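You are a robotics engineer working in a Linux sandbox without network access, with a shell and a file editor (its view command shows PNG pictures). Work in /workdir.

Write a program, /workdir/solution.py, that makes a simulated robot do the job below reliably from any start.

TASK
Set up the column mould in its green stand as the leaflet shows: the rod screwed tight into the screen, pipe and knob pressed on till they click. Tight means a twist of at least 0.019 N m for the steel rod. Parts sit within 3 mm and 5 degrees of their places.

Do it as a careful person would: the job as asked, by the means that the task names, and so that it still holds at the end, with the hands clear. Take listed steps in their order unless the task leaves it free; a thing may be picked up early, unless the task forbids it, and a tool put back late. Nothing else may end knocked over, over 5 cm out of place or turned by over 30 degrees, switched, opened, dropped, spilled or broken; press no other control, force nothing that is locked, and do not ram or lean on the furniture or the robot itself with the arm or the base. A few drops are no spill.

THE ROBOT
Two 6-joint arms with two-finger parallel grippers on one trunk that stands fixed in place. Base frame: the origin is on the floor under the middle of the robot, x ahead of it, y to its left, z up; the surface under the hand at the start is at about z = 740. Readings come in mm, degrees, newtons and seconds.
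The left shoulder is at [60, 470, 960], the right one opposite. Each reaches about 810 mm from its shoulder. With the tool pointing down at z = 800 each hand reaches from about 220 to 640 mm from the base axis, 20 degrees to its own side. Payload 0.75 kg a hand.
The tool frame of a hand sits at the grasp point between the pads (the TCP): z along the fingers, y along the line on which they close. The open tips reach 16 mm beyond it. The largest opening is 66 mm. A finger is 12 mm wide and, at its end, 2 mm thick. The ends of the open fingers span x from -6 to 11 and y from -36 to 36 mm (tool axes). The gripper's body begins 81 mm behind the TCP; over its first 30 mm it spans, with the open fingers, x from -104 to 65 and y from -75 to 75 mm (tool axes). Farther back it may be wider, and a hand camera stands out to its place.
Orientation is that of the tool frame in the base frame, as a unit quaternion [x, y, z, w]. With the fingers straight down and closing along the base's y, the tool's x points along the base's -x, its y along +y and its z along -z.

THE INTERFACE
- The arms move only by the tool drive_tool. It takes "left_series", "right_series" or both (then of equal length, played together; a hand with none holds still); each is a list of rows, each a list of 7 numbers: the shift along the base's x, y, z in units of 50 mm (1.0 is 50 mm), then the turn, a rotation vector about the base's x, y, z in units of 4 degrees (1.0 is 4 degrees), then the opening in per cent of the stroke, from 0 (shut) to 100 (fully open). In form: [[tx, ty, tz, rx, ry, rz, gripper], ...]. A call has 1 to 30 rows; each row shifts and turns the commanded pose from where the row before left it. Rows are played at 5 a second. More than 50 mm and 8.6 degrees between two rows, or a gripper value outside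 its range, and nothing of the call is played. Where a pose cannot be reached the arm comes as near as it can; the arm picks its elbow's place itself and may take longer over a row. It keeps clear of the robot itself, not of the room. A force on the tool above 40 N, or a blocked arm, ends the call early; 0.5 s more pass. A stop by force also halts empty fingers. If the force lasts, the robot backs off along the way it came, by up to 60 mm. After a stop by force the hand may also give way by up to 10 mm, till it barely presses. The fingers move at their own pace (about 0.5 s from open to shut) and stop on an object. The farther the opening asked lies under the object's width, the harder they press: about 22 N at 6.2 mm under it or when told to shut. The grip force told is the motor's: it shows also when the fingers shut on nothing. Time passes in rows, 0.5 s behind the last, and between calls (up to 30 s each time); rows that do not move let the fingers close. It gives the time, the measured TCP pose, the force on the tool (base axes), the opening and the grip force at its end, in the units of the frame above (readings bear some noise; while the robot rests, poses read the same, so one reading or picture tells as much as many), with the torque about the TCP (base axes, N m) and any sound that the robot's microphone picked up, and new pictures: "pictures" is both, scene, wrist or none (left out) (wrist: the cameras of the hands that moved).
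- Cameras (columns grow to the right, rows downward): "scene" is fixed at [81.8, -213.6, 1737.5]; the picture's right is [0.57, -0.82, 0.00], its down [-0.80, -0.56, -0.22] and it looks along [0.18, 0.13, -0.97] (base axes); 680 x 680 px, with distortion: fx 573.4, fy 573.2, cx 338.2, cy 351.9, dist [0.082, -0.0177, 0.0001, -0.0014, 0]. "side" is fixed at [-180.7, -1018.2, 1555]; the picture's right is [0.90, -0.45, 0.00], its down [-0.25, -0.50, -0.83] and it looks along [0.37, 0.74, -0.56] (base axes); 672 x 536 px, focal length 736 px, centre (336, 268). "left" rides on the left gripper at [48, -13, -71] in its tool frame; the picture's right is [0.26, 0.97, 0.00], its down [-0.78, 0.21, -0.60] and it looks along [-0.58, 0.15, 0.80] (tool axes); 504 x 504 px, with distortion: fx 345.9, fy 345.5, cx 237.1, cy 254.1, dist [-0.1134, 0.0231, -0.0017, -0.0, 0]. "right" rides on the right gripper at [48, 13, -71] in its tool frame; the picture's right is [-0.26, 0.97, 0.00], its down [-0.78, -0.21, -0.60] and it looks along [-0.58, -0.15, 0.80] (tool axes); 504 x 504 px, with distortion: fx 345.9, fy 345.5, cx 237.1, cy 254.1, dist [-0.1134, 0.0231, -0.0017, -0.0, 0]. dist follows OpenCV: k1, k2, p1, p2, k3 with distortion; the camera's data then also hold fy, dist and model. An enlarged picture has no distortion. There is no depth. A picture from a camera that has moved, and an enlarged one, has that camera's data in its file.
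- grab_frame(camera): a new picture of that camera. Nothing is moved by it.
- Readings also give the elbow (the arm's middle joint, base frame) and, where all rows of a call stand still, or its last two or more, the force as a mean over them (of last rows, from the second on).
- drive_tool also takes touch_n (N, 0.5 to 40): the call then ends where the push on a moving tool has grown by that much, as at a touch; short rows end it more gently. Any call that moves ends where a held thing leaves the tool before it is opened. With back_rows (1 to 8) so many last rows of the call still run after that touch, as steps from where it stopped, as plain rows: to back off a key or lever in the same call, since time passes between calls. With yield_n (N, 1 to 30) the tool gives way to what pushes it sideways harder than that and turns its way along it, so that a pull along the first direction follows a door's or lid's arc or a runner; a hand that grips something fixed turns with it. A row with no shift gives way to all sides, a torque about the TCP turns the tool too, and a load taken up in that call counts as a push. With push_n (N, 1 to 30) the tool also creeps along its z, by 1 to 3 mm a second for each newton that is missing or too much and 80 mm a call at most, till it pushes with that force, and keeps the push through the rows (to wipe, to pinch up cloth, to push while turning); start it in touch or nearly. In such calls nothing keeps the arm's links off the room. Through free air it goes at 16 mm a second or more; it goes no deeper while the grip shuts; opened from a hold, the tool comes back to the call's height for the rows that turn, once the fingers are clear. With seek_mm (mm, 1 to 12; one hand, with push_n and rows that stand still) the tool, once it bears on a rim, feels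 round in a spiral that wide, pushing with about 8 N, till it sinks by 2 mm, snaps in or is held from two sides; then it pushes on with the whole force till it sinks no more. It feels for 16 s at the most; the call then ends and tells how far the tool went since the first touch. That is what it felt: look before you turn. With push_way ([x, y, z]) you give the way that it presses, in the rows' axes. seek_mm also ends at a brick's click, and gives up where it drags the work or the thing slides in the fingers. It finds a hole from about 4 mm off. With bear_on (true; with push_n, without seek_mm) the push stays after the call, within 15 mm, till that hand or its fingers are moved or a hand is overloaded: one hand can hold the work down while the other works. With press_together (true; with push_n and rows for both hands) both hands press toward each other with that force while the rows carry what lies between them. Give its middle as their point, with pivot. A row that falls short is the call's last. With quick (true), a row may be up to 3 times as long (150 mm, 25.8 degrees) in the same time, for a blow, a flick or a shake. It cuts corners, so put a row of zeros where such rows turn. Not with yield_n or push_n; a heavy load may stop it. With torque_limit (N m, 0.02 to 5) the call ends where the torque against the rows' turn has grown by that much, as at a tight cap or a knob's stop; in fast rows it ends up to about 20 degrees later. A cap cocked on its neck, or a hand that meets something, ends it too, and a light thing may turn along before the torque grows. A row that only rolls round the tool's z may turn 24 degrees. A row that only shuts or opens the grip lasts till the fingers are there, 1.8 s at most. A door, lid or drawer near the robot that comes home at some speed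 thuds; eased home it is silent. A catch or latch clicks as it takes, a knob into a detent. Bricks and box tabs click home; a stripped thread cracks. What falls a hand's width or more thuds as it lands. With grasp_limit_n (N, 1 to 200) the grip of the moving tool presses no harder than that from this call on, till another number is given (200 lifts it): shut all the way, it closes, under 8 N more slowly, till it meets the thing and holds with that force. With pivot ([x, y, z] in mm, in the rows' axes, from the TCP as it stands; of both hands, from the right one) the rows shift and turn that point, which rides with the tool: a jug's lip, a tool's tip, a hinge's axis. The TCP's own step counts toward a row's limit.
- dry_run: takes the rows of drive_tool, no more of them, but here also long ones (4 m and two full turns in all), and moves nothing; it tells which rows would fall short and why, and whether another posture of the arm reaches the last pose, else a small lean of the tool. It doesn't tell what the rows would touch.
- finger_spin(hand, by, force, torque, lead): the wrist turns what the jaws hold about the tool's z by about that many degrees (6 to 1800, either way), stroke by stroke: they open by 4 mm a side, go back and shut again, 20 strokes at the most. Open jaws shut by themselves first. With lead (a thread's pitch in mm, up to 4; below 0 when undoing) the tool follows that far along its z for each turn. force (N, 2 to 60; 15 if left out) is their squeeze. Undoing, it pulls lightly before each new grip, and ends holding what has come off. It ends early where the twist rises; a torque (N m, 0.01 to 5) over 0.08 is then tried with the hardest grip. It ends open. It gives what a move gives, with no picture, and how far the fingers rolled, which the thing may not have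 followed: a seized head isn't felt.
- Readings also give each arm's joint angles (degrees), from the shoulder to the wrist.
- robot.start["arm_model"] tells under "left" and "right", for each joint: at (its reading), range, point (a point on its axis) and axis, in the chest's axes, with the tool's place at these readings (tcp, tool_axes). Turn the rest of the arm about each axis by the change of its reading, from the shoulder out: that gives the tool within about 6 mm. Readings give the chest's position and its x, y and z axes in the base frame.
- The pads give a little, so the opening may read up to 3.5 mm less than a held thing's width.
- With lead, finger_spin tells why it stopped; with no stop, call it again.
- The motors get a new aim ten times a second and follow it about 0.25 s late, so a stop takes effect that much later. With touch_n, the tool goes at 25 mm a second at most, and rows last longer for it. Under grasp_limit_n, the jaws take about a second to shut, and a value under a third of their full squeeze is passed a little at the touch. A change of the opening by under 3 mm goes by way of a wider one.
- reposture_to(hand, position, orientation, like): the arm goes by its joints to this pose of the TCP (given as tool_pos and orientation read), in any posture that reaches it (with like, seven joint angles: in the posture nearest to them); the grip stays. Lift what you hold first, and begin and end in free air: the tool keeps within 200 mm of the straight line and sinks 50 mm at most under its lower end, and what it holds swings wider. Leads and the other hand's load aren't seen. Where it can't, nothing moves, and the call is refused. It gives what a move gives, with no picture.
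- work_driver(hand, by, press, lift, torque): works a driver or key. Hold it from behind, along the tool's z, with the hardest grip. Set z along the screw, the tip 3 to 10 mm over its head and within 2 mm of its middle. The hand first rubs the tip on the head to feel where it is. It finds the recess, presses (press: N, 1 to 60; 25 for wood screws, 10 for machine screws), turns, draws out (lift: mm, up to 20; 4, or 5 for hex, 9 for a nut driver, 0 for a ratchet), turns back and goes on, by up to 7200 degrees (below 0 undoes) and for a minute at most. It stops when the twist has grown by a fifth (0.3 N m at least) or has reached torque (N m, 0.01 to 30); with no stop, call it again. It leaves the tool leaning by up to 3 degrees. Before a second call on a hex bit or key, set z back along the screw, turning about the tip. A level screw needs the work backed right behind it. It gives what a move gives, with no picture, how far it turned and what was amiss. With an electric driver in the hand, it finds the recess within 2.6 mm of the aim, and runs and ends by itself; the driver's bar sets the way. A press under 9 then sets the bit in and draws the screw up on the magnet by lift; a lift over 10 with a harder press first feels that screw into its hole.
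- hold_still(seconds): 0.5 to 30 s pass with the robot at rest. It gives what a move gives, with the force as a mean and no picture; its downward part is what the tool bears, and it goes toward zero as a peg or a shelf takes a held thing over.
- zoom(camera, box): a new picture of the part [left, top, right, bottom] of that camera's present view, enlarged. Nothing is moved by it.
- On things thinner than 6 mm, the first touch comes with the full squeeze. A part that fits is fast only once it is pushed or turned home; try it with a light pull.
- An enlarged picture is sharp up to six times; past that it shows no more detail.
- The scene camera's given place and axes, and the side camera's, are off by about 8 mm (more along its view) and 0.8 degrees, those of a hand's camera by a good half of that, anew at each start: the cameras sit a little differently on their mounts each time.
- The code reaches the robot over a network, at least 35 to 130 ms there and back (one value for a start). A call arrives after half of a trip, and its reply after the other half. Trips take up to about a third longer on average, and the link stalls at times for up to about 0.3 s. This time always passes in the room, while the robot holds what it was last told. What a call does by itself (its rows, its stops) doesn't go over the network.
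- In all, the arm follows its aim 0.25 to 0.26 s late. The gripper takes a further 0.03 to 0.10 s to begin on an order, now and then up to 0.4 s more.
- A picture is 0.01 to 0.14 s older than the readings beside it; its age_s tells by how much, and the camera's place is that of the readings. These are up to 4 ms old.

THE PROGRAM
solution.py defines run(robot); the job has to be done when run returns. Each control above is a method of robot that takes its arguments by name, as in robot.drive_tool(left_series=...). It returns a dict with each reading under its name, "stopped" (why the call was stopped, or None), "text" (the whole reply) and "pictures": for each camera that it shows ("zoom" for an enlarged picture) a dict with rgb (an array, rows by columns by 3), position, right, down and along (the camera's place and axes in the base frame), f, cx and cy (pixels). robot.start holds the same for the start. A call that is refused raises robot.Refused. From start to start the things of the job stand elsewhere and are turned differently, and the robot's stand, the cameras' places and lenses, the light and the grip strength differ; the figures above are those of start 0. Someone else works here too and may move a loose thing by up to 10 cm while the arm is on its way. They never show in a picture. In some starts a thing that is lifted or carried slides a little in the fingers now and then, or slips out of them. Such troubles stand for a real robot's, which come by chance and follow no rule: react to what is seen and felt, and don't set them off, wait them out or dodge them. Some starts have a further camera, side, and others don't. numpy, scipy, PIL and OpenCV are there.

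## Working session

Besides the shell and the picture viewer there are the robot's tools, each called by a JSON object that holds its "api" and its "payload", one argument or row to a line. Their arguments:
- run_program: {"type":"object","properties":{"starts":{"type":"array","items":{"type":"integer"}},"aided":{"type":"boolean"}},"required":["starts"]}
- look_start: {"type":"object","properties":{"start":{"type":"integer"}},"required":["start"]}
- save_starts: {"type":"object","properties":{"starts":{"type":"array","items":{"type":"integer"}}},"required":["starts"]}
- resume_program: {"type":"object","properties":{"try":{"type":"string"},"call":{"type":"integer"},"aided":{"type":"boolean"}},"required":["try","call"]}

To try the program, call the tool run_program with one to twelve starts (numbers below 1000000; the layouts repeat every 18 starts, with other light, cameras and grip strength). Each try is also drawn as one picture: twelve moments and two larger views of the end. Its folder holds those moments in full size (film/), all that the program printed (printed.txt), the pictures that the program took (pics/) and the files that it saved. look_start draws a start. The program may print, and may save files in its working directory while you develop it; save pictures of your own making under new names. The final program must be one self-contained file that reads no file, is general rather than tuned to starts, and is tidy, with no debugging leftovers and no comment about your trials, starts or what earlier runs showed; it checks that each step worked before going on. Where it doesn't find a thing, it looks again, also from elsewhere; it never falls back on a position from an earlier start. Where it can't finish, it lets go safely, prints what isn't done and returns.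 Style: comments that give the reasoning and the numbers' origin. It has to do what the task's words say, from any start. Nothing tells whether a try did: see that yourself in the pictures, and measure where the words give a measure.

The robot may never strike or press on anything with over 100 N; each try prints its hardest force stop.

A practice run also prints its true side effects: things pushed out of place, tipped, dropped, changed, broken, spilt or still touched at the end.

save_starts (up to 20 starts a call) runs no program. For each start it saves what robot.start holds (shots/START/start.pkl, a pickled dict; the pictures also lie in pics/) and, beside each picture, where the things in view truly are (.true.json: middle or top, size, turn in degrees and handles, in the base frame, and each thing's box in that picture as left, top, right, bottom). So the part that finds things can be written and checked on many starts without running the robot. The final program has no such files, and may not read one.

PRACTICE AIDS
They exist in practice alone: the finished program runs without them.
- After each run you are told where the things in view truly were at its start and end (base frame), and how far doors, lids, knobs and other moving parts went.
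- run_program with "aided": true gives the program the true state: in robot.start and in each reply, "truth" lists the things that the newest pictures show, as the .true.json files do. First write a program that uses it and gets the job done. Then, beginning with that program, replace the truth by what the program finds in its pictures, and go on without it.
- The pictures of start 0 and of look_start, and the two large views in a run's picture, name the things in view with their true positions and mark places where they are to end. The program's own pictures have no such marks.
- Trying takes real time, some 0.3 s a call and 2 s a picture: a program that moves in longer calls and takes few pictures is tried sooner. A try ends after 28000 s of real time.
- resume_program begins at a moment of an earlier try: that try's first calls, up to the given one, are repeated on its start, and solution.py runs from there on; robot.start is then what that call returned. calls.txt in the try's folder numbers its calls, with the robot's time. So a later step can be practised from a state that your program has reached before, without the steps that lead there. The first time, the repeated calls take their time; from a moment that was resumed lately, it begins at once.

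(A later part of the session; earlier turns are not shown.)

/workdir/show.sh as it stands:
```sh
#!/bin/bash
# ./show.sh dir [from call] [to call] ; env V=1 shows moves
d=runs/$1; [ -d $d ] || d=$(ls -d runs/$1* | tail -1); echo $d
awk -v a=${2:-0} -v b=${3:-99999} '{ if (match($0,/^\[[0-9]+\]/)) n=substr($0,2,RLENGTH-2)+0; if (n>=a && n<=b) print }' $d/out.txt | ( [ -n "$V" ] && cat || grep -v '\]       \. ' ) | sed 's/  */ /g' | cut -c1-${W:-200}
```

```bash
cd /workdir; for s in 1 2 11 16; do echo == $s; grep ' load ' runs/039_start$s/out.txt | sed 's/  */ /g; s/pinch \[[^]]*\]//; s/load //; s/ w .*//; s/axis//' | head -27 | paste -sd' ' ; done; W=170 ./show.sh 039_start11 228 420 | grep -v 'grip\|skew\|load\|fit rod' | sed 's/ y[-0-9.]*;/;/g' | cut -c1-150
```

```text
== 1
[44] screen  h 13.2  [ 0.5 -0.5] [47] screen  h 18.9  [ 0.3 -0.1] [77] collar  h 31.6  [-15.4 0.1] [82] collar  h 31.6  [-15.4 0.1] [141] cup  h 13.9  [-14.8 0.3] [145] cup  h 14.0  [-14.7 0.3] [152] cup  h 13.9  [-14.8 0.3] [164] cup  h 13.9  [-13.2 0.1] [192] screen  h 14.3  [-20.6 0.1] [196] screen  h 13.9  [-20.3 0.5] [201] screen  h 13.7  [-20.8 0.5] [209] screen  h 13.6  [-21.2 0.6] [246] rod  h 153.8  [-21.7 -0.1] [250] rod  h 154.0  [-23.4 -0.4] [258] rod  h 154.4  [-23.5 -0.3] [268] rod  h 154.1  [-23.4 -0.1] [273] rod  h 152.3  [-25. -0.3] [281] rod  h 152.3  [-26.4 -0.3] [289] rod  h 152.2  [-28.3 -0.2] [296] rod  h 152.4  [-28.4 -0.1] [307] rod  h 152.2  [-29.3 -0.7] [312] rod  h 150.5  [-31.3 -1.3] [326] rod  h 150.8  [-33.5 -0.3] [334] rod  h 150.7  [-33.2 0. ] [346] rod  h 150.5  [-33.7 -0.1] [351] rod  h 149.2  [-36.9 -0.9] [359] rod  h 149.2  [-39.9 0.3]
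== 2
[98] cup  h 17.6  [-48.4 6.6] [102] cup  h 17.7  [-48.9 6.3] [111] cup  h 17.7  [-49. 6.3] [118] cup  h 17.8  [-48.7 6.4] [146] screen  h 15.1  [-19.7 0.2] [151] screen  h 15.1  [-21. 0.1] [157] screen  h 14.6  [-20.9 0.1] [167] screen  h 14.7  [-20.1 0.2] [201] rod  h 153.0  [-21.1 0.1] [205] rod  h 153.0  [-23. -0.3] [210] rod  h 152.4  [-22.1 -0.2] [221] rod  h 152.0  [-21. -0.1] [226] rod  h 150.3  [-23.3 -0.5] [234] rod  h 149.4  [-24.1 -0.3] [241] rod  h 149.6  [-24.2 -0.3] [254] rod  h 149.6  [-23.7 -0.3] [259] rod  h 148.2  [-23.1 -0.5] [273] rod  h 148.4  [-24.8 -0.3] [280] rod  h 148.4  [-24.9 -0.3] [292] rod  h 148.3  [-23.9 -0.4] [297] rod  h 148.4  [-34.9 -0.5] [305] rod  h 148.9  [-33.9 -0.3]
== 11
[42] cup  h 17.3  [-0.6 0.3] [47] cup  h 17.3  [-0.6 0.3] [125] cup  h 14.9  [-10.1 0.3] [130] cup  h 15.0  [-10.2 0.3] [136] cup  h 15.0  [-10.2 0.3] [143] cup  h 14.8  [-10.4 0.3] [171] screen  h 14.0  [-9.2 0.9] [176] screen  h 13.9  [-9.5 0.8] [181] screen  h 13.8  [-9.6 0.7] [187] screen  h 13.8  [-9.6 0.6] [196] screen  h 13.9  [-9.2 0.6] [230] rod  h 153.7  [-19.7 0. ] [234] rod  h 153.7  [-20.5 -0.1] [242] rod  h 153.8  [-20.2 -0. ] [247] rod  h 153.7  [-19.9 0. ] [254] rod  h 153.6  [-19.7 0. ] [259] rod  h 153.7  [-19.9 0. ] [269] rod  h 153.5  [-20.9 -0.2] [274] rod  h 152.8  [-21.3 -0.1] [440] pipe  h 95.7  [-24.9 0.6] [445] pipe  h 95.6  [-24.9 0.6] [450] pipe  h 95.6  [-24.9 0.6] [462] pipe  h 95.6  [-25. 0.6] [469] pipe  h 95.7  [-24.9 0.6] [501] pipe  h 96.2  [-25.1 0.1] [506] pipe  h 96.1  [-25.1 0.1]
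== 16
[71] cup  h 16.1  [-20.8 0.3] [75] cup  h 16.4  [-20.6 0.4] [81] cup  h 16.3  [-20.6 0.3] [89] cup  h 16.1  [-20.9 0.3] [93] cup  h 16.3  [-20.6 0.3] [99] cup  h 16.1  [-21. 0.3] [129] screen  h 15.6  [-26.5 -0.7] [133] screen  h 15.0  [-26.3 -0.2] [138] screen  h 14.8  [-26.7 -0. ] [146] screen  h 12.2  [-18.2 -1.6] [150] screen  h 14.3  [-24.2 -0.1] [156] screen  h 14.8  [-26.3 0.1] [163] screen  h 14.7  [-26.7 0.1] [198] rod  h 155.1  [-10.7 -0.3] [202] rod  h 155.5  [-10.8 -0.2] [208] rod  h 155.1  [-10.6 -0.1] [220] rod  h 155.0  [-10.6 -0.3] [225] rod  h 154.6  [-12. -0.1] [390] pipe  h 95.9  [-30.3 -0.9] [395] pipe  h 95.8  [-30.3 -0.9] [400] pipe  h 95.9  [-30.2 -0.9] [413] pipe  h 95.8  [-30.3 -0.9] [419] pipe  h 95.9  [-30.3 -0.9] [450] pipe  h 96.3  [-24.9 -0.9] [454] pipe  h 96.2  [-24.9 -0.8] [466] pipe  h 96.2  [-24.9 -0.8]
runs/039_start11
[230] viewpoint [-25.2 -43.2 0. ] yaw -0 doubt 1.84
[234] fit mould to screen [322. -13.6 742.7] tilt [ 1.1 -0.3] q 1.00 n 74 moved [-6.8 -3.2 2.7] | stand [329.0, -11.0] z740.0 t0 y100.0
[235] fit mould to screen [322.7 -13.1 742.5] tilt [0.9 0.3] q 0.90 n 92 moved [ 0.7 0.4 -0.2] | stand [329.0, -11.0] z740.0 t0 y100.0
[241] feed rod to 48: 48.2 n 4 miss [ 0.5 -0.3] push -3.7 | rod [330.0, -15.0] z788.0 t2 y-89.0
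[242] fit mould to screen [324.6 -10.6 741.5] tilt [ 0.2 -0.1] q 1.00 n 37 moved [-1.8 1.5 -1.6] | stand [329.0, -11.0] z740.0 t0 y100.0
[243] fit screen [326.1 -5.2 759.5] tilt [ 0.2 -0.1] q 1.00 n 13 moved [1.5 5.4 0. ] | screen [330.0, -6.0] z758.0 t0 y-130.0
[243] takes rod False off [ 1.4 -6. ] h 49.7<inf tilt 0.5
[246] feed rod to 48: 48.2 n 1 miss [-0.2 0.4] push -1.7 | rod [329.0, -8.0] z786.0 t1 y-90.0
[247] fit mould to screen [324.4 -10.2 741.1] tilt [ 0.3 -0.3] q 0.94 n 36 moved [-0.2 0.4 -0.4] | stand [329.0, -11.0] z740.0 t0 y100.0
[248] fit screen [324.5 -10.3 759.1] tilt [ 0.3 -0.3] q 0.00 n 17 moved [0. 0. 0.] | screen [330.0, -6.0] z758.0 t0 y-130.0
[248] takes rod False off [1.7 6.1] h 48.7<inf tilt 0.3
[253] feed rod to 48: 46.5 n 3 miss [-0.2 -1. ] push -7.6 | rod [327.0, -15.0] z784.0 t2 y-90.0
[254] fit mould to screen [325. -10.7 741.2] tilt [ 0.3 -0.4] q 1.00 n 40 moved [ 0.6 -0.4 0.1] | stand [329.0, -11.0] z740.0 t0 y100.0
[255] fit screen [326.4 -5.1 759.3] tilt [ 0.3 -0.4] q 1.00 n 21 moved [1.4 5.7 0.1] | screen [330.0, -6.0] z758.0 t0 y-130.0
[255] takes rod False off [-2. -5.9] h 46.5<inf tilt 0.3
[258] feed rod to 48: 48.5 n 1 miss [-0.9 0. ] push -0.4 | rod [331.0, -8.0] z786.0 t1 y-90.0
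[259] fit mould to screen [324.5 -10.2 741. ] tilt [ 0.4 -0.5] q 0.97 n 38 moved [-0.4 0.4 -0.3] | stand [329.0, -11.0] z740.0 t0 y100.0
[260] fit screen [326.1 -4.7 759. ] tilt [ 0.4 -0.5] q 1.00 n 12 moved [1.5 5.7 0.1] | screen [330.0, -6.0] z758.0 t0 y-130.0
[260] takes rod True off [-0.7 -0.5] h 48.6<inf tilt 0.8
[268] feed rod to 34: 41.0 n 8 miss [0.6 1.3] push 3.8 | rod [331.0, -8.0] z779.0 t1 y-90.0
[272] screw twist 0.093 miss [ 4.4 -6.7] z 942.5 push 5.7 | rod [332.0, -8.0] z779.0 t1; screen [332.0, -9.0] z757.0 t0; cup [329.0, -11.0] z754.0 t0 
[275] fit cup [328. -11.5 755. ] tilt [-0.1 0.3] q 1.00 n 32 moved [ 1.9 -6.8 0. ] | cup [329.0, -11.0] z754.0 t0 y-83.0
[275] fit screen [326.4 -7.5 777.2] tilt [0.2 0.3] q 1.00 n 24 moved [-0.4 0.8 4.7] | screen [327.0, -7.0] z777.0 t1 y-131.0
[278] feed rod to -35: -0.3 n 2 miss [ 0.6 -0.1] push 2.4 | rod [329.0, -12.0] z779.0 t0 y152.0
[280] Done: the rod in the screen (t=330.1)
[285] survey stand bias [22.8 11.9] {'holder': [1, 7], 'stand': [-1, -1], 'pipe': [-3, -1], 'guide': [-1, 3], 'collar': [-2, -6], 'knob': [2, 5]}
[290] fit mould to rod [326.9 -13.8 735.9] tilt [-1.3 -1.4] q 0.84 n 70 moved [-1. -1.7 -4.1] | stand [329.0, -11.0] z740.0 t0 y100.0
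[291] fit mould to rod [327. -13.3 736.1] tilt [-1.9 -1.8] q 0.89 n 76 moved [0.2 0.5 0.2] | stand [329.0, -11.0] z740.0 t0 y100.0
[310] feed rod to 155: 154.5 n 7 miss [ 0.3 -0.3] push -5.9 | rod [329.0, -12.0] z779.0 t0 y152.0
[320] screw twist 0.046 miss [-1.8 0.9] z 935.3 push 2.0 | rod [326.0, -12.0] z778.0 t1; screen [328.0, -13.0] z757.0 t1; cup [329.0, -11.0] z754.0 t0
[335] screw twist 0.041 miss [-0.2 1.6] z 938.5 push 3.8 | rod [328.0, -12.0] z777.0 t1; screen [329.0, -12.0] z757.0 t1; cup [329.0, -11.0] z754.0 t0
[350] screw twist 0.041 miss [-0.3 2.8] z 939.8 push 3.0 | rod [330.0, -10.0] z776.0 t0; screen [330.0, -10.0] z757.0 t0; cup [329.0, -11.0] z754.0 t0
[368] screw twist 0.042 miss [-0.7 1.5] z 936.3 push 4.0 | rod [330.0, -9.0] z775.0 t1; screen [331.0, -9.0] z757.0 t1; cup [329.0, -11.0] z754.0 t0 y
[383] screw twist 0.039 miss [-1.2 1.1] z 936.2 push 3.7 | rod [331.0, -9.0] z775.0 t1; screen [332.0, -10.0] z757.0 t1; cup [329.0, -11.0] z754.0 t0 
[398] screw twist 0.075 miss [-0.6 1. ] z 931.1 push 2.0 | rod [332.0, -11.0] z775.0 t1; screen [332.0, -11.0] z757.0 t1; cup [329.0, -11.0] z754.0 t0
[413] screw twist 0.080 miss [-0.8 1.2] z 932.8 push 3.9 | rod [330.0, -10.0] z775.0 t1; screen [331.0, -10.0] z757.0 t1; cup [329.0, -11.0] z754.0 t0
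[417] Done: the rod screwed tight (t=531.0)
```

```bash
cd /workdir && wc -l src/*.py tools/*.py && cat build.sh show.sh pics.sh && cat src/a_head.py
```

```text
  136 src/a_head.py
  246 src/b_vision.py
  331 src/c_arm.py
   92 src/d_find.py
  284 src/e_work.py
  334 src/f_job.py
  126 tools/dev.py
   19 tools/fitbench.py
   16 tools/lay.py
   16 tools/mont.py
   26 tools/off.py
   17 tools/ov.py
   34 tools/secfit.py
    9 tools/sub.py
 1686 total
#!/bin/bash
# usage: ./build.sh ["python lines"] ; env RESUME=runs/x/stateN.txt
cat src/[a-z]_*.py | sed 's/^    while steps and job.failures/    del steps[:DEV["done"]]\n&/' > solution.py
cat tools/dev.py >> solution.py
[ -n "$RESUME" ] && echo "DEV['resume'] = $(cat $RESUME)" >> solution.py && grep -o "'calls': [0-9]*" $RESUME
echo "$1" >> solution.py
python3 -m py_compile solution.py
#!/bin/bash
# ./show.sh dir [from call] [to call] ; env V=1 shows moves
d=runs/$1; [ -d $d ] || d=$(ls -d runs/$1* | tail -1); echo $d
awk -v a=${2:-0} -v b=${3:-99999} '{ if (match($0,/^\[[0-9]+\]/)) n=substr($0,2,RLENGTH-2)+0; if (n>=a && n<=b) print }' $d/out.txt | ( [ -n "$V" ] && cat || grep -v '\]       \. ' ) | sed 's/  */ /g' | cut -c1-${W:-200}
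#!/bin/bash
# ./pics.sh dir cols size calls...
d=runs/$1; [ -d $d ] || d=$(ls -d runs/$1* | tail -1); c=$2; s=$3; shift 3
python3 tools/mont.py tmp/a.png $c $s $(for n in "$@"; do ls $d/v$(printf %04d $n)*.jpg; done)
"""Sets up the column mould in its stand, in the order of the leaflet."""
import re
from dataclasses import dataclass

import cv2
import numpy as np
from scipy.spatial.transform import Rotation

TABLE = 740.0
UP = np.array([0.0, 0.0, 1.0])

# Every part is a solid of revolution. These are the half sections as (radius, height over the
# foot) in mm, counter-clockwise, measured on enlarged pictures of the kit.
SECTIONS = {
    "stand": [[(0, 0), (69.3, 0), (70, 0.7), (70, 6.8), (69.4, 8), (68, 9.1), (40, 15), (36, 23.6),
               (35.2, 24), (31.5, 24), (30, 22.5), (30, 14), (0, 14)]],
    "cup": [[(0, 0), (28.3, 0), (29.3, 1), (29.3, 26), (27.5, 26), (26.3, 24.8), (26.3, 4), (0, 4)]],
    "screen": [[(0, 0), (22.25, 0), (22.25, 4), (7.9, 4), (7.9, 22), (3.4, 22), (3.4, 8), (0, 8)]],
    "rod": [[(0, 0), (2.1, 0), (3, 1.5), (3, 5), (4, 5), (4, 173.9), (2.9, 175), (0, 175)]],
    "pipe": [[(23, 0), (25, 0), (26, 1), (26, 109), (25, 110), (23, 110)]],
    "guide": [[(27.5, 0), (29.3, 0), (29.3, 19.9), (29, 20.6), (28.2, 20.9), (20.9, 20.9), (19.9, 19.9),
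               (19.9, 10), (26.3, 10), (26.3, 1.2)],
              [(5.9, 10), (8.5, 10), (8.5, 12.9), (4.75, 12.9), (4.75, 11.2)]],
    "collar": [[(16.5, 0), (19.6, 0), (19.6, 10), (29.5, 26.4), (29.5, 39.5), (26.9, 39.5), (26.9, 26.4),
                (16.5, 10)]],
    "knob": [[(0, 0), (11, 0), (11, 8), (14, 9), (14, 18.2), (13.5, 20.1), (12.1, 21.5), (10.2, 22), (0, 22)]],
    "holder": [[(4.55, 16), (18, 16), (16.2, 46.3), (15.6, 47.5), (14.5, 48), (4.55, 48)]],
}
SECTIONS = {name: [np.array(s, float) for s in loops] for name, loops in SECTIONS.items()}
# The leaflet's order, with the height of each part's foot in the finished mould.
SEATS = {"stand": 0, "cup": 14, "screen": 18, "rod": 35, "pipe": 18, "guide": 118, "collar": 131, "knob": 199}
ORDER = list(SEATS)
# The mould as far as it is built is a solid of revolution too. In finding it, cup, screen and rod
# only count as hiding other edges: their play would pass for a tilt.
STAGES = {"mould to " + last: [(name, loop + (0, SEATS[name])) for name in ORDER[:i + 1] for loop in SECTIONS[name]]
          for i, last in enumerate(ORDER)}
EDGED = SECTIONS | {stage: [loop for name, loop in loops if name not in ("cup", "screen", "rod")]
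                    for stage, loops in STAGES.items()}
SECTIONS |= {stage: [loop for _, loop in loops] for stage, loops in STAGES.items()}
RADIUS = {name: np.vstack(loops)[:, 0].max() for name, loops in SECTIONS.items()}
HEIGHT = {name: np.vstack(loops)[:, 1].max() for name, loops in SECTIONS.items()}


class Trouble(Exception):
    """A step did not work."""


# ---------------------------------------------------------------- geometry

def unit(v):
    v = np.asarray(v, float)
    return v / np.maximum(np.linalg.norm(v, axis=-1, keepdims=True), 1e-12)


def norm(v):
    return np.linalg.norm(v, axis=-1)


def turn(degrees):
    """Rotation matrix of a rotation vector."""
    return Rotation.from_rotvec(degrees, degrees=True).as_matrix()


def turn_of(matrix):
    return Rotation.from_matrix(matrix).as_rotvec(degrees=True)


def angle(a, b):
    return np.degrees(np.arctan2(norm(np.cross(a, b)), np.dot(a, b)))


def swing(a, b):
    """The least rotation that takes direction a to direction b."""
    return turn(unit(np.cross(a, b)) * angle(a, b))


def basis(axis):
    """Rows: two directions across the axis, then the axis."""
    u = unit(np.cross([0, 1, 0] if abs(axis[1]) < 0.9 else [1, 0, 0], axis))
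    return np.array([u, np.cross(axis, u), axis])


def heading(v):
    return np.degrees(np.arctan2(v[1], v[0]))


def level(degrees):
    return np.array([np.cos(np.radians(degrees)), np.sin(np.radians(degrees)), 0.0])


def downward(yaw, lean=0.0):
    """Tool axes with the fingers down, leaning so that they point toward the heading yaw."""
    return turn(UP * yaw) @ turn([0, -lean, 0]) @ np.diag([-1.0, 1.0, -1.0])


@dataclass(frozen=True, eq=False)
class Body:
    """A part with the middle of its foot and the direction of its axis."""
    name: str
    foot: np.ndarray
    axis: np.ndarray

    def at(self, height):
        return self.foot + height * self.axis

    def moved(self, shift, rotation=np.eye(3)):
        return Body(self.name, rotation @ self.foot + shift, rotation @ self.axis)

    def turned(self, degrees, point):
        rotation = turn(degrees)
        return self.moved(point - rotation @ point, rotation)

    def surface(self, margin=0.0):
        """Points on a cylinder round the part."""
        ring = np.array([level(a) for a in range(0, 360, 20)]) @ basis(self.axis) * (RADIUS[self.name] + margin)
        return np.vstack([ring + self.at(h) for h in np.linspace(0, HEIGHT[self.name], 4)])

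    def motions(self, points, height):
        """How points of the part move for a mm of each shift, and a degree of each tilt about that height."""
        axes = basis(self.axis)
        return [*axes, *(np.radians(np.cross(a, points - self.at(height))) for a in axes[:2])]

    def offset(self, point):
        """A point's vector from the axis, and its height over the foot."""
        height = (point - self.foot) @ self.axis
        return point - self.at(height), height


    def takes(self, body, below, aside, tilt):
        """Whether another body's foot is below that height, within so many mm and degrees of the axis."""
        off, height = self.offset(body.foot)
        return height < below and norm(off) < aside and angle(body.axis, self.axis) < tilt

    def seat(self, name):
        """A part as it is to sit in this mould."""
        return Body(name, self.at(SEATS[name]), self.axis)
```

```bash
cd /workdir && cat src/c_arm.py
```

```text
# ---------------------------------------------------------------- the arms

# A hand camera's nominal place and axes in the right tool's frame (the left is its mirror image).
CAMERA_PLACE = np.array([48.05, 12.83, -70.83])
CAMERA_AXES = np.array([[-0.2562, 0.9666, 0.0004], [-0.7758, -0.2054, -0.5966], [-0.5766, -0.1531, 0.8026]])
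# The three straight edges that outline a finger in that camera: (x, distance outward from the pad, z).
FINGER_EDGES = np.array([[(8.40, 3.42, 14), (17.51, 21.83, -30)],
                         [(-0.5, 0, 16.42), (6.5, 0, 16.66)],
                         [(-2.74, 0.22, 14), (-21.96, 5.52, -40)]])
# A box round a finger, likewise: corners at the tip, then at the root.
FINGER_HULL = np.array([[(8, 0, 16.6), (8, 2.5, 16.6), (-2, 2.5, 16.6), (-2, 0, 16.6)],
                        [(23.7, 7.5, -60), (23.7, 34.4, -60), (-29, 34.4, -60), (-29, 7.5, -60)]])
# Balls (x, y, z, radius) round a finger, and round the rail, camera, camera housing and motor.
FINGER_BALLS = np.array([(3, 3, 8, 8), (2, 10, -20, 17), (0, 17, -55, 26.0)])
HAND_BALLS = np.array([(0, 50, -108, 30), (0, -50, -108, 30), (48, 13, -76, 20), (-76, 0, -108, 32),
                       (-35, 0, -112, 30), (0, 0, -112, 34), (0, 0, -150, 42.0)])
STROKE = 66.0
LINK, HAND = 303.0, 200.0  # upper arm or forearm, and wrist to TCP, from the arm model
JOINTS = [0, 1, 3, 4, 5, 6]  # the third of the seven readings is a dummy
SHOULDER = 1
# Measured by creeping each joint to and fro: how far (degrees) its aim must lead it before
# friction gives way, and its motor's torque (N m) for each degree of lead.
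PLAY = np.array([0.13, 1.0, 0.22, 0.1, 0.14, 0.12])
STIFFNESS = np.array([4.0, 2.3, 10.0, 1.2, 2.8, 0.6])
# What may be added (mm) to a small step's command to make up for friction.
ALLOWANCES = np.random.default_rng(0).normal(size=(20000, 3)) * np.linspace(0, 1, 20000)[:, None] * [3, 3, 5]


class Arm:
    """One arm with its camera.

    The hand truly lies some millimetres and degrees from where it is read. So whatever it works on
    is measured with its own camera, and its tilt is corrected by things that stand upright.
    """

    def __init__(self, robot, side):
        self.robot, self.side = robot, side
        start = robot.start
        model, chest = start["arm_model"][side], np.array(start["chest position"])
        self.zero = np.array(model["at"])[JOINTS]
        self.pivots = np.array(model["point"])[JOINTS] + chest
        self.hinges = unit(np.array(model["axis"])[JOINTS])
        self.zero_pos = np.array(model["tcp"]) + chest
        self.zero_rot = Rotation.from_matrix(np.transpose(model["tool_axes"])).as_matrix()
        self.shoulder = self.pivots[SHOULDER]
        self.aim = np.zeros(6)  # the commanded pose, as joint angles
        self.skew = np.eye(3)   # turns the tool's axes as read into the true ones
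        self.clicks = 0
        self.read(start)
        self.rebase(self.q)
        self.load = None        # the held part, in the tool frame
        self.grip = STROKE
        self.sign = 1 if side == "right" else -1
        mirror = np.diag([1, self.sign, 1])
        self.camera_place = mirror @ CAMERA_PLACE
        self.camera_axes = np.diag([self.sign, 1, 1]) @ Rotation.from_matrix(CAMERA_AXES).as_matrix() @ mirror

    def call(self, control, **arguments):
        reply = getattr(self.robot, control)(**arguments)
        self.clicks += bool(re.search("heard.*(snap|click)", reply["text"]))
        return reply

    def read(self, reply):
        self.reply = reply
        self.pos = np.array(reply[self.side + "_tool_pos"], float)
        self.rot = self.skew @ Rotation.from_quat(reply[self.side + "_orientation"]).as_matrix()
        self.width = reply[self.side + "_width"]
        self.q = self.solve(self.pos, self.rot, np.array(reply[self.side + "_joint angles"])[JOINTS])
        # The force reading stands for the first three motors' torques (as if it acted at the wrist),
        # the torque reading for the last three. That tells how far each motor's aim leads its joint.
        jacobian = self.jacobian([0, 0, -HAND])
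        self.lead = -np.r_[reply[self.side + "_ft_force"] @ np.degrees(jacobian[:3, :3]) / 1000,
                           reply[self.side + "_torque"] @ self.skew.T @ jacobian[3:, 3:]] / STIFFNESS
        self.sag = self.aim - self.q - self.lead

    def rebase(self, aim):
        """Corrects the record of the commanded pose."""
        self.aim, self.sag = aim, self.sag + aim - self.aim

    def forward(self, q):
        """Tool position, axes and Jacobian (mm and degrees for each degree) at joint angles q."""
        rot, shift, hinges, pivots = np.eye(3), np.zeros(3), [], []
        for hinge, pivot, step in zip(self.hinges, self.pivots, turn(self.hinges * (q - self.zero)[:, None])):
            hinges.append(rot @ hinge)
            pivots.append(rot @ pivot + shift)
            shift = shift + rot @ (pivot - step @ pivot)
            rot = rot @ step
        pos = rot @ self.zero_pos + shift
        jacobian = np.c_[np.radians(np.cross(hinges, pos - np.array(pivots))), hinges @ self.skew.T].T
        return pos, self.skew @ rot @ self.zero_rot, jacobian

    def jacobian(self, point):
        """The present Jacobian of a point that rides with the tool."""
        jacobian = self.forward(self.q)[2]
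        jacobian[:3] += np.radians(np.cross(jacobian[3:].T, self.rot @ point)).T
        return jacobian

    def push(self):
        """The least force (N) with which the tool presses down: the shoulder's, less its friction."""
        return 1000 * (STIFFNESS * (self.lead - PLAY))[SHOULDER] / norm((self.pos - self.shoulder)[:2])

    def solve(self, pos, rot, q):
        for _ in range(30):
            p, r, jacobian = self.forward(q)
            error = np.r_[pos - p, turn_of(rot @ r.T)]
            if np.abs(error).max() < 0.005:
                break
            step = np.linalg.solve(jacobian.T @ jacobian + 1e-3 * np.eye(6), jacobian.T @ error)
            q = q + step * min(1, 15 / np.abs(step).max())
        return q

    def drive(self, aims, most_turn=8.4):
        """Plays a list of joint aims as rows; a leap is split so as to keep within a row's limits."""
        rows = []
        pos, rot, _ = self.forward(self.aim)
        for aim in aims:
            p, r, _ = self.forward(aim)
            shift, spin = p - pos, self.skew.T @ turn_of(r @ rot.T)
            count = int(max(norm(shift) / 48, norm(spin) / most_turn)) + 1
            row = [*(shift / 50 / count), *(spin / 4 / count), np.clip(100 * self.grip / STROKE, 0, 100)]
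            rows += [[float(v) for v in row]] * count
            pos, rot = p, r
        self.aim = aims[-1]
        for i in range(0, len(rows), 30):
            self.read(self.call("drive_tool", **{self.side + "_series": rows[i:i + 30]}))
            if self.reply["stopped"]:
                self.rebase(self.q)
                raise Trouble(self.reply["stopped"])

    def follow(self, poses, pace=25.0):
        """Goes straight from pose to pose at pace mm a row, each joint's aim leading it by its play."""
        q, lead, aims = self.q, self.lead, []
        for (start, start_rot), (pos, rot) in zip([(self.pos, self.rot)] + poses, poses):
            shift, spin = pos - start, turn_of(rot @ start_rot.T)
            count = int(max(norm(shift) / pace, norm(spin) / 7)) + 1
            for share in np.arange(1, count + 1) / count:
                last, q = q, self.solve(start + share * shift, turn(share * spin) @ start_rot, q)
                lead = np.clip(lead + 4 * PLAY * (q - last), -PLAY, PLAY)
                aims.append(q + self.sag + lead)
        self.drive(aims + aims[-1:])

    def move(self, pos, rot=None, pace=25.0):
        self.follow([(pos, self.rot if rot is None else rot)], pace)

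    def links(self, pos, rot):
        """Where elbow and wrist are at a tool pose."""
        wrist = pos - HAND * rot[:, 2]
        way, span = unit(wrist - self.shoulder), norm(wrist - self.shoulder)
        rise = np.sqrt(max(LINK ** 2 - span ** 2 / 4, 0))
        return (self.shoulder + wrist) / 2 + rise * unit(UP - way * way[2]), wrist

    def strain(self, pos, rot):
        """0 for an easy pose, 1 for an awkward one; it soars toward a straight elbow or wrist."""
        elbow, wrist = self.links(pos, rot)
        span, forearm = norm(wrist - self.shoulder), unit(wrist - elbow)
        bend = np.degrees(np.arcsin(-rot[:, 2] @ unit(UP - forearm * forearm[2])))
        return max(span - 470, 0) ** 2 / 80 ** 2 + max(span - 580, 0) + max(25 - bend, 0) ** 3 / 10 ** 3

    def balls(self, pos, rot, width):
        """Balls (x, y, z, radius) that cover hand, forearm and load at a tool pose."""
        fingers = FINGER_BALLS + [0, width / 2, 0, 0]
        balls = [HAND_BALLS * [1, self.sign, 1, 1], fingers, fingers * [1, -1, 1, 1]]
        if self.load:
            radius, height = RADIUS[self.load.name], HEIGHT[self.load.name]
            balls += [[*self.load.at(h), radius] for h in np.arange(min(radius, height) * 0.7, height, 20)]
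        balls = np.vstack(balls)
        balls[:, :3] = balls[:, :3] @ rot.T + pos
        return np.vstack([balls, np.c_[np.linspace(*self.links(pos, rot), 7), np.full(7, 45)]])

    def nudge(self, point, shift):
        """Shifts a point that rides with the tool a little, by the command that friction spoils least.

        The commanded axes stay as they are: they would follow late, and by jumps of half a degree.
        """
        lead = np.clip(1.3 * self.lead, -PLAY, PLAY)  # a joint comes to rest a little within its play
        lead = lead + (shift + ALLOWANCES) @ np.linalg.inv(self.jacobian(np.zeros(3)))[:, :3].T
        error = (lead - np.clip(lead, -PLAY, PLAY)) @ self.jacobian(point)[:3].T - shift
        shift = shift + ALLOWANCES[np.argmin((error ** 2 + (0.2 * ALLOWANCES) ** 2) @ [1, 1, 0.25])]
        pos, rot, _ = self.forward(self.aim)
        self.drive([self.solve(p, rot, self.aim) for p in np.linspace(pos, pos + shift, 2 + int(norm(shift) / 6))[1:]])

    def pressing(self, point, force):
        """The lead of the joints' aims that presses a point of the tool down with a force (N)."""
        return np.r_[-force * np.degrees(self.jacobian(point)[2, :3]) / 1000 / STIFFNESS[:3], 0, 0, 0]

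    def bear(self, point, force):
        self.drive(list(np.linspace(self.aim, self.aim + self.pressing(point, force), 3)[1:]))

    def relax(self):
        """Stops pressing and pulling."""
        self.move(self.pos)

    def feed(self, point, line, height, force=3.0, step=3.0):
        """Lowers a point of the tool along a body's axis; gives its last height over that body's foot.

        It ends at the height asked, at a click, or pressing with that force (N). It goes down by
        step (mm) at a time, and by less while it is off the axis by over a third of that.
        """
        clicks, lag = self.clicks, 0.0
        miss, now = line.offset(self.pos + self.rot @ point)
        for _ in range(60):
            stalled = lag > 2.5
            if now < height + 0.5 or self.clicks > clicks or self.push() > force + (0 if stalled else 3):
                break
            if stalled:  # take up the play, then press harder by stages: 1.5 N is 2 mm in free air
                ahead = 0
                self.bear(point, max(-self.push(), min(0.5 * self.push(), force - self.push())) + 1.5)
            else:
                ahead = min(step * np.clip((step / 3 / (norm(miss) + 1e-6)) ** 2, 0.2, 1), now - height)
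                self.nudge(point, -ahead * line.axis - 0.9 * max(norm(miss) - 0.3, 0) * unit(miss))
            last, (miss, now) = now, line.offset(self.pos + self.rot @ point)
            lag = np.clip(lag + 0.7 * ahead - max(last - now, 0), 0, 4)
        return now

    def screw(self, held, line, degrees, force):
        """Rolls a body (tool frame) clockwise about another's axis, pressing down. Gives the mean twist (N m)."""
        twists = []
        for _ in range(int(degrees / 39)):
            body = self.from_tool(held)
            foot = body.foot - 0.5 * line.offset(body.foot)[0]
            rot = turn(-39 * line.axis) @ turn(0.25 * turn_of(swing(body.axis, line.axis))) @ self.rot
            step = self.solve(foot - rot @ held.foot, rot, self.q) - self.q
            step += self.pressing(held.foot, 0.6 * (force - self.push()))
            self.drive(list(self.aim + np.linspace(0, step, 6)[1:]))
            twists.append(self.reply[self.side + "_torque"][2])
        return np.mean(twists)

    def stir(self, shift, radius):
        """Goes on by a shift, and round that place in a widening spiral."""
        path = [shift * min(i / 2, 1) + level(60 * i) * radius * min(i / 7, 1) for i in range(1, 15)] + [shift]
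        self.follow([(self.pos + p, self.rot) for p in path], pace=2)

    def roll_to(self, degrees):
        """Turns the last joint alone, which may go by 24 degrees a row."""
        aims = np.linspace(self.aim, np.r_[self.aim[:5], degrees], 2 + int(abs(degrees - self.aim[5]) / 20))
        self.drive([*aims[1:], aims[-1]], most_turn=24)

    def true_roll(self):
        """Makes the tool roll without wobble.

        The commanded pose is never told, and the record of it is a degree or so askew. In the tool's
        frame that error stays the same all the way round, while the sag averages out.
        """
        for way in (1, -1):
            errors = []
            for degrees in (-135, -45, 45, 135):
                self.roll_to(way * degrees)
                pos, rot, _ = self.forward(self.aim)
                errors.append(turn_of(rot.T @ self.rot))
            self.rebase(self.solve(pos, rot @ turn(np.mean(errors, 0)), self.aim))

    def set_grip(self, width):
        self.grip = width
        self.drive([self.aim] * 3)

    def to_tool(self, body):
        return body.moved(-self.rot.T @ self.pos, self.rot.T)

    def from_tool(self, body):
        return body.moved(self.pos, self.rot)

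    def lean(self):
        """How far (degrees) the hand leans when its load is upright."""
        return np.degrees(np.arctan2(-self.load.axis[0], -self.load.axis[2]))

    def holding(self, line, height, rot):
        """The pose, near the axes rot, at which the load stands at a height on a body's axis."""
        rot = swing(rot @ self.load.axis, line.axis) @ rot
        return line.at(height) - rot @ self.load.foot, rot

    def poise(self, line, height):
        """Brings the load there from above, which leaves the joints' friction as a feed needs it."""
        for rise in (12, 0):
            self.move(*self.holding(line, height + rise, self.rot), pace=12)

    def level_by(self, body):
        """Corrects the tool's tilt by a part that stands upright; gives that part anew."""
        seen, fix = self.to_tool(body), swing(body.axis, UP)
        if norm(turn_of(fix @ self.skew)) < 8:  # a hand is off by up to 6 degrees; beyond, the part leans
            self.skew, self.rot = fix @ self.skew, fix @ self.rot
        return self.from_tool(seen)

    def view(self, picture, pose=None):
        """A hand picture with its calibrated place at a tool pose, blind where the fingers are."""
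        view, (pos, rot) = View(picture), pose or (self.pos, self.rot)
        view.pos, view.axes = pos + rot @ self.camera_place, self.camera_axes @ rot.T
        for side in (1, -1):
            slices = (np.linspace(*FINGER_HULL, 8) + [0, self.width / 2, 0]) * [1, side, 1]
            pixels = np.clip(view.project(slices @ rot.T + pos), -2e4, 2e4).astype(np.int32)
            for i in range(7):
                cv2.fillConvexPoly(view.blind, cv2.convexHull(pixels[i:i + 2].reshape(-1, 2)), 1)
        view.blind = cv2.dilate(view.blind, np.ones((2 * int(view.f[0] / 85) + 1,) * 2, np.uint8))
        return view

    def look(self):
        self.picture = self.call("grab_frame", camera=self.side)["pictures"][self.side]
        return self.view(self.picture)

    def look_closely(self, *bodies):
        """An enlarged picture that frames these parts."""
        wide = self.view(self.picture)
        points = np.vstack([b.surface(margin=6) for b in bodies])
        pixels = np.clip(wide.project(points), 0, wide.size)
        half = np.clip(np.ptp(pixels, axis=0).max() / 2, wide.size[0] / 12, wide.size[0] / 2)
        middle = np.clip((pixels.min(0) + pixels.max(0)) / 2, half, wide.size - half)
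        box = [int(v) for v in (*(middle - half), *(middle + half))]
        return self.view(self.call("zoom", camera=self.side, box=box)["pictures"]["zoom"])

    def calibrate(self):
        """Finds how the camera sits on its mount from the outlines of the open fingers."""
        view = self.look()
        view.pos, view.axes, view.blind[:] = self.camera_place, self.camera_axes, 0
        lines = [(edge + [0, self.width / 2, 0]) * [1, side, 1] for edge in FINGER_EDGES for side in (1, -1)]
        points = np.vstack([np.linspace(a, b, 20) for a, b in lines])
        tangents = np.repeat([unit(b - a) for a, b in lines], 20, 0)
        seen = view.shows(view.project(points))
        view.pos = view.pos - view.likely_shifts(points[seen], tangents[seen], 11, 16, count=1)[0]
        twist = np.zeros(3)
        for reach in (10, 6, 3, 2, 2):
            seen = view.shows(view.project(points))
            motions = [*np.eye(3), *(np.radians(np.cross(a, points - view.pos)) for a in np.eye(3))]
            step, match = edge_step(view, points, tangents, seen, motions, reach,
                                    np.repeat([0.02, 0.7], 3), np.r_[0, 0, 0, -twist])
            twist += step[3:]
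            view.pos, view.axes = view.pos - step[:3], view.axes @ turn(step[3:])
        if np.mean(match[seen] > 0.15) < 0.75:
            return False
        self.camera_place, self.camera_axes = view.pos, view.axes
        return True
```

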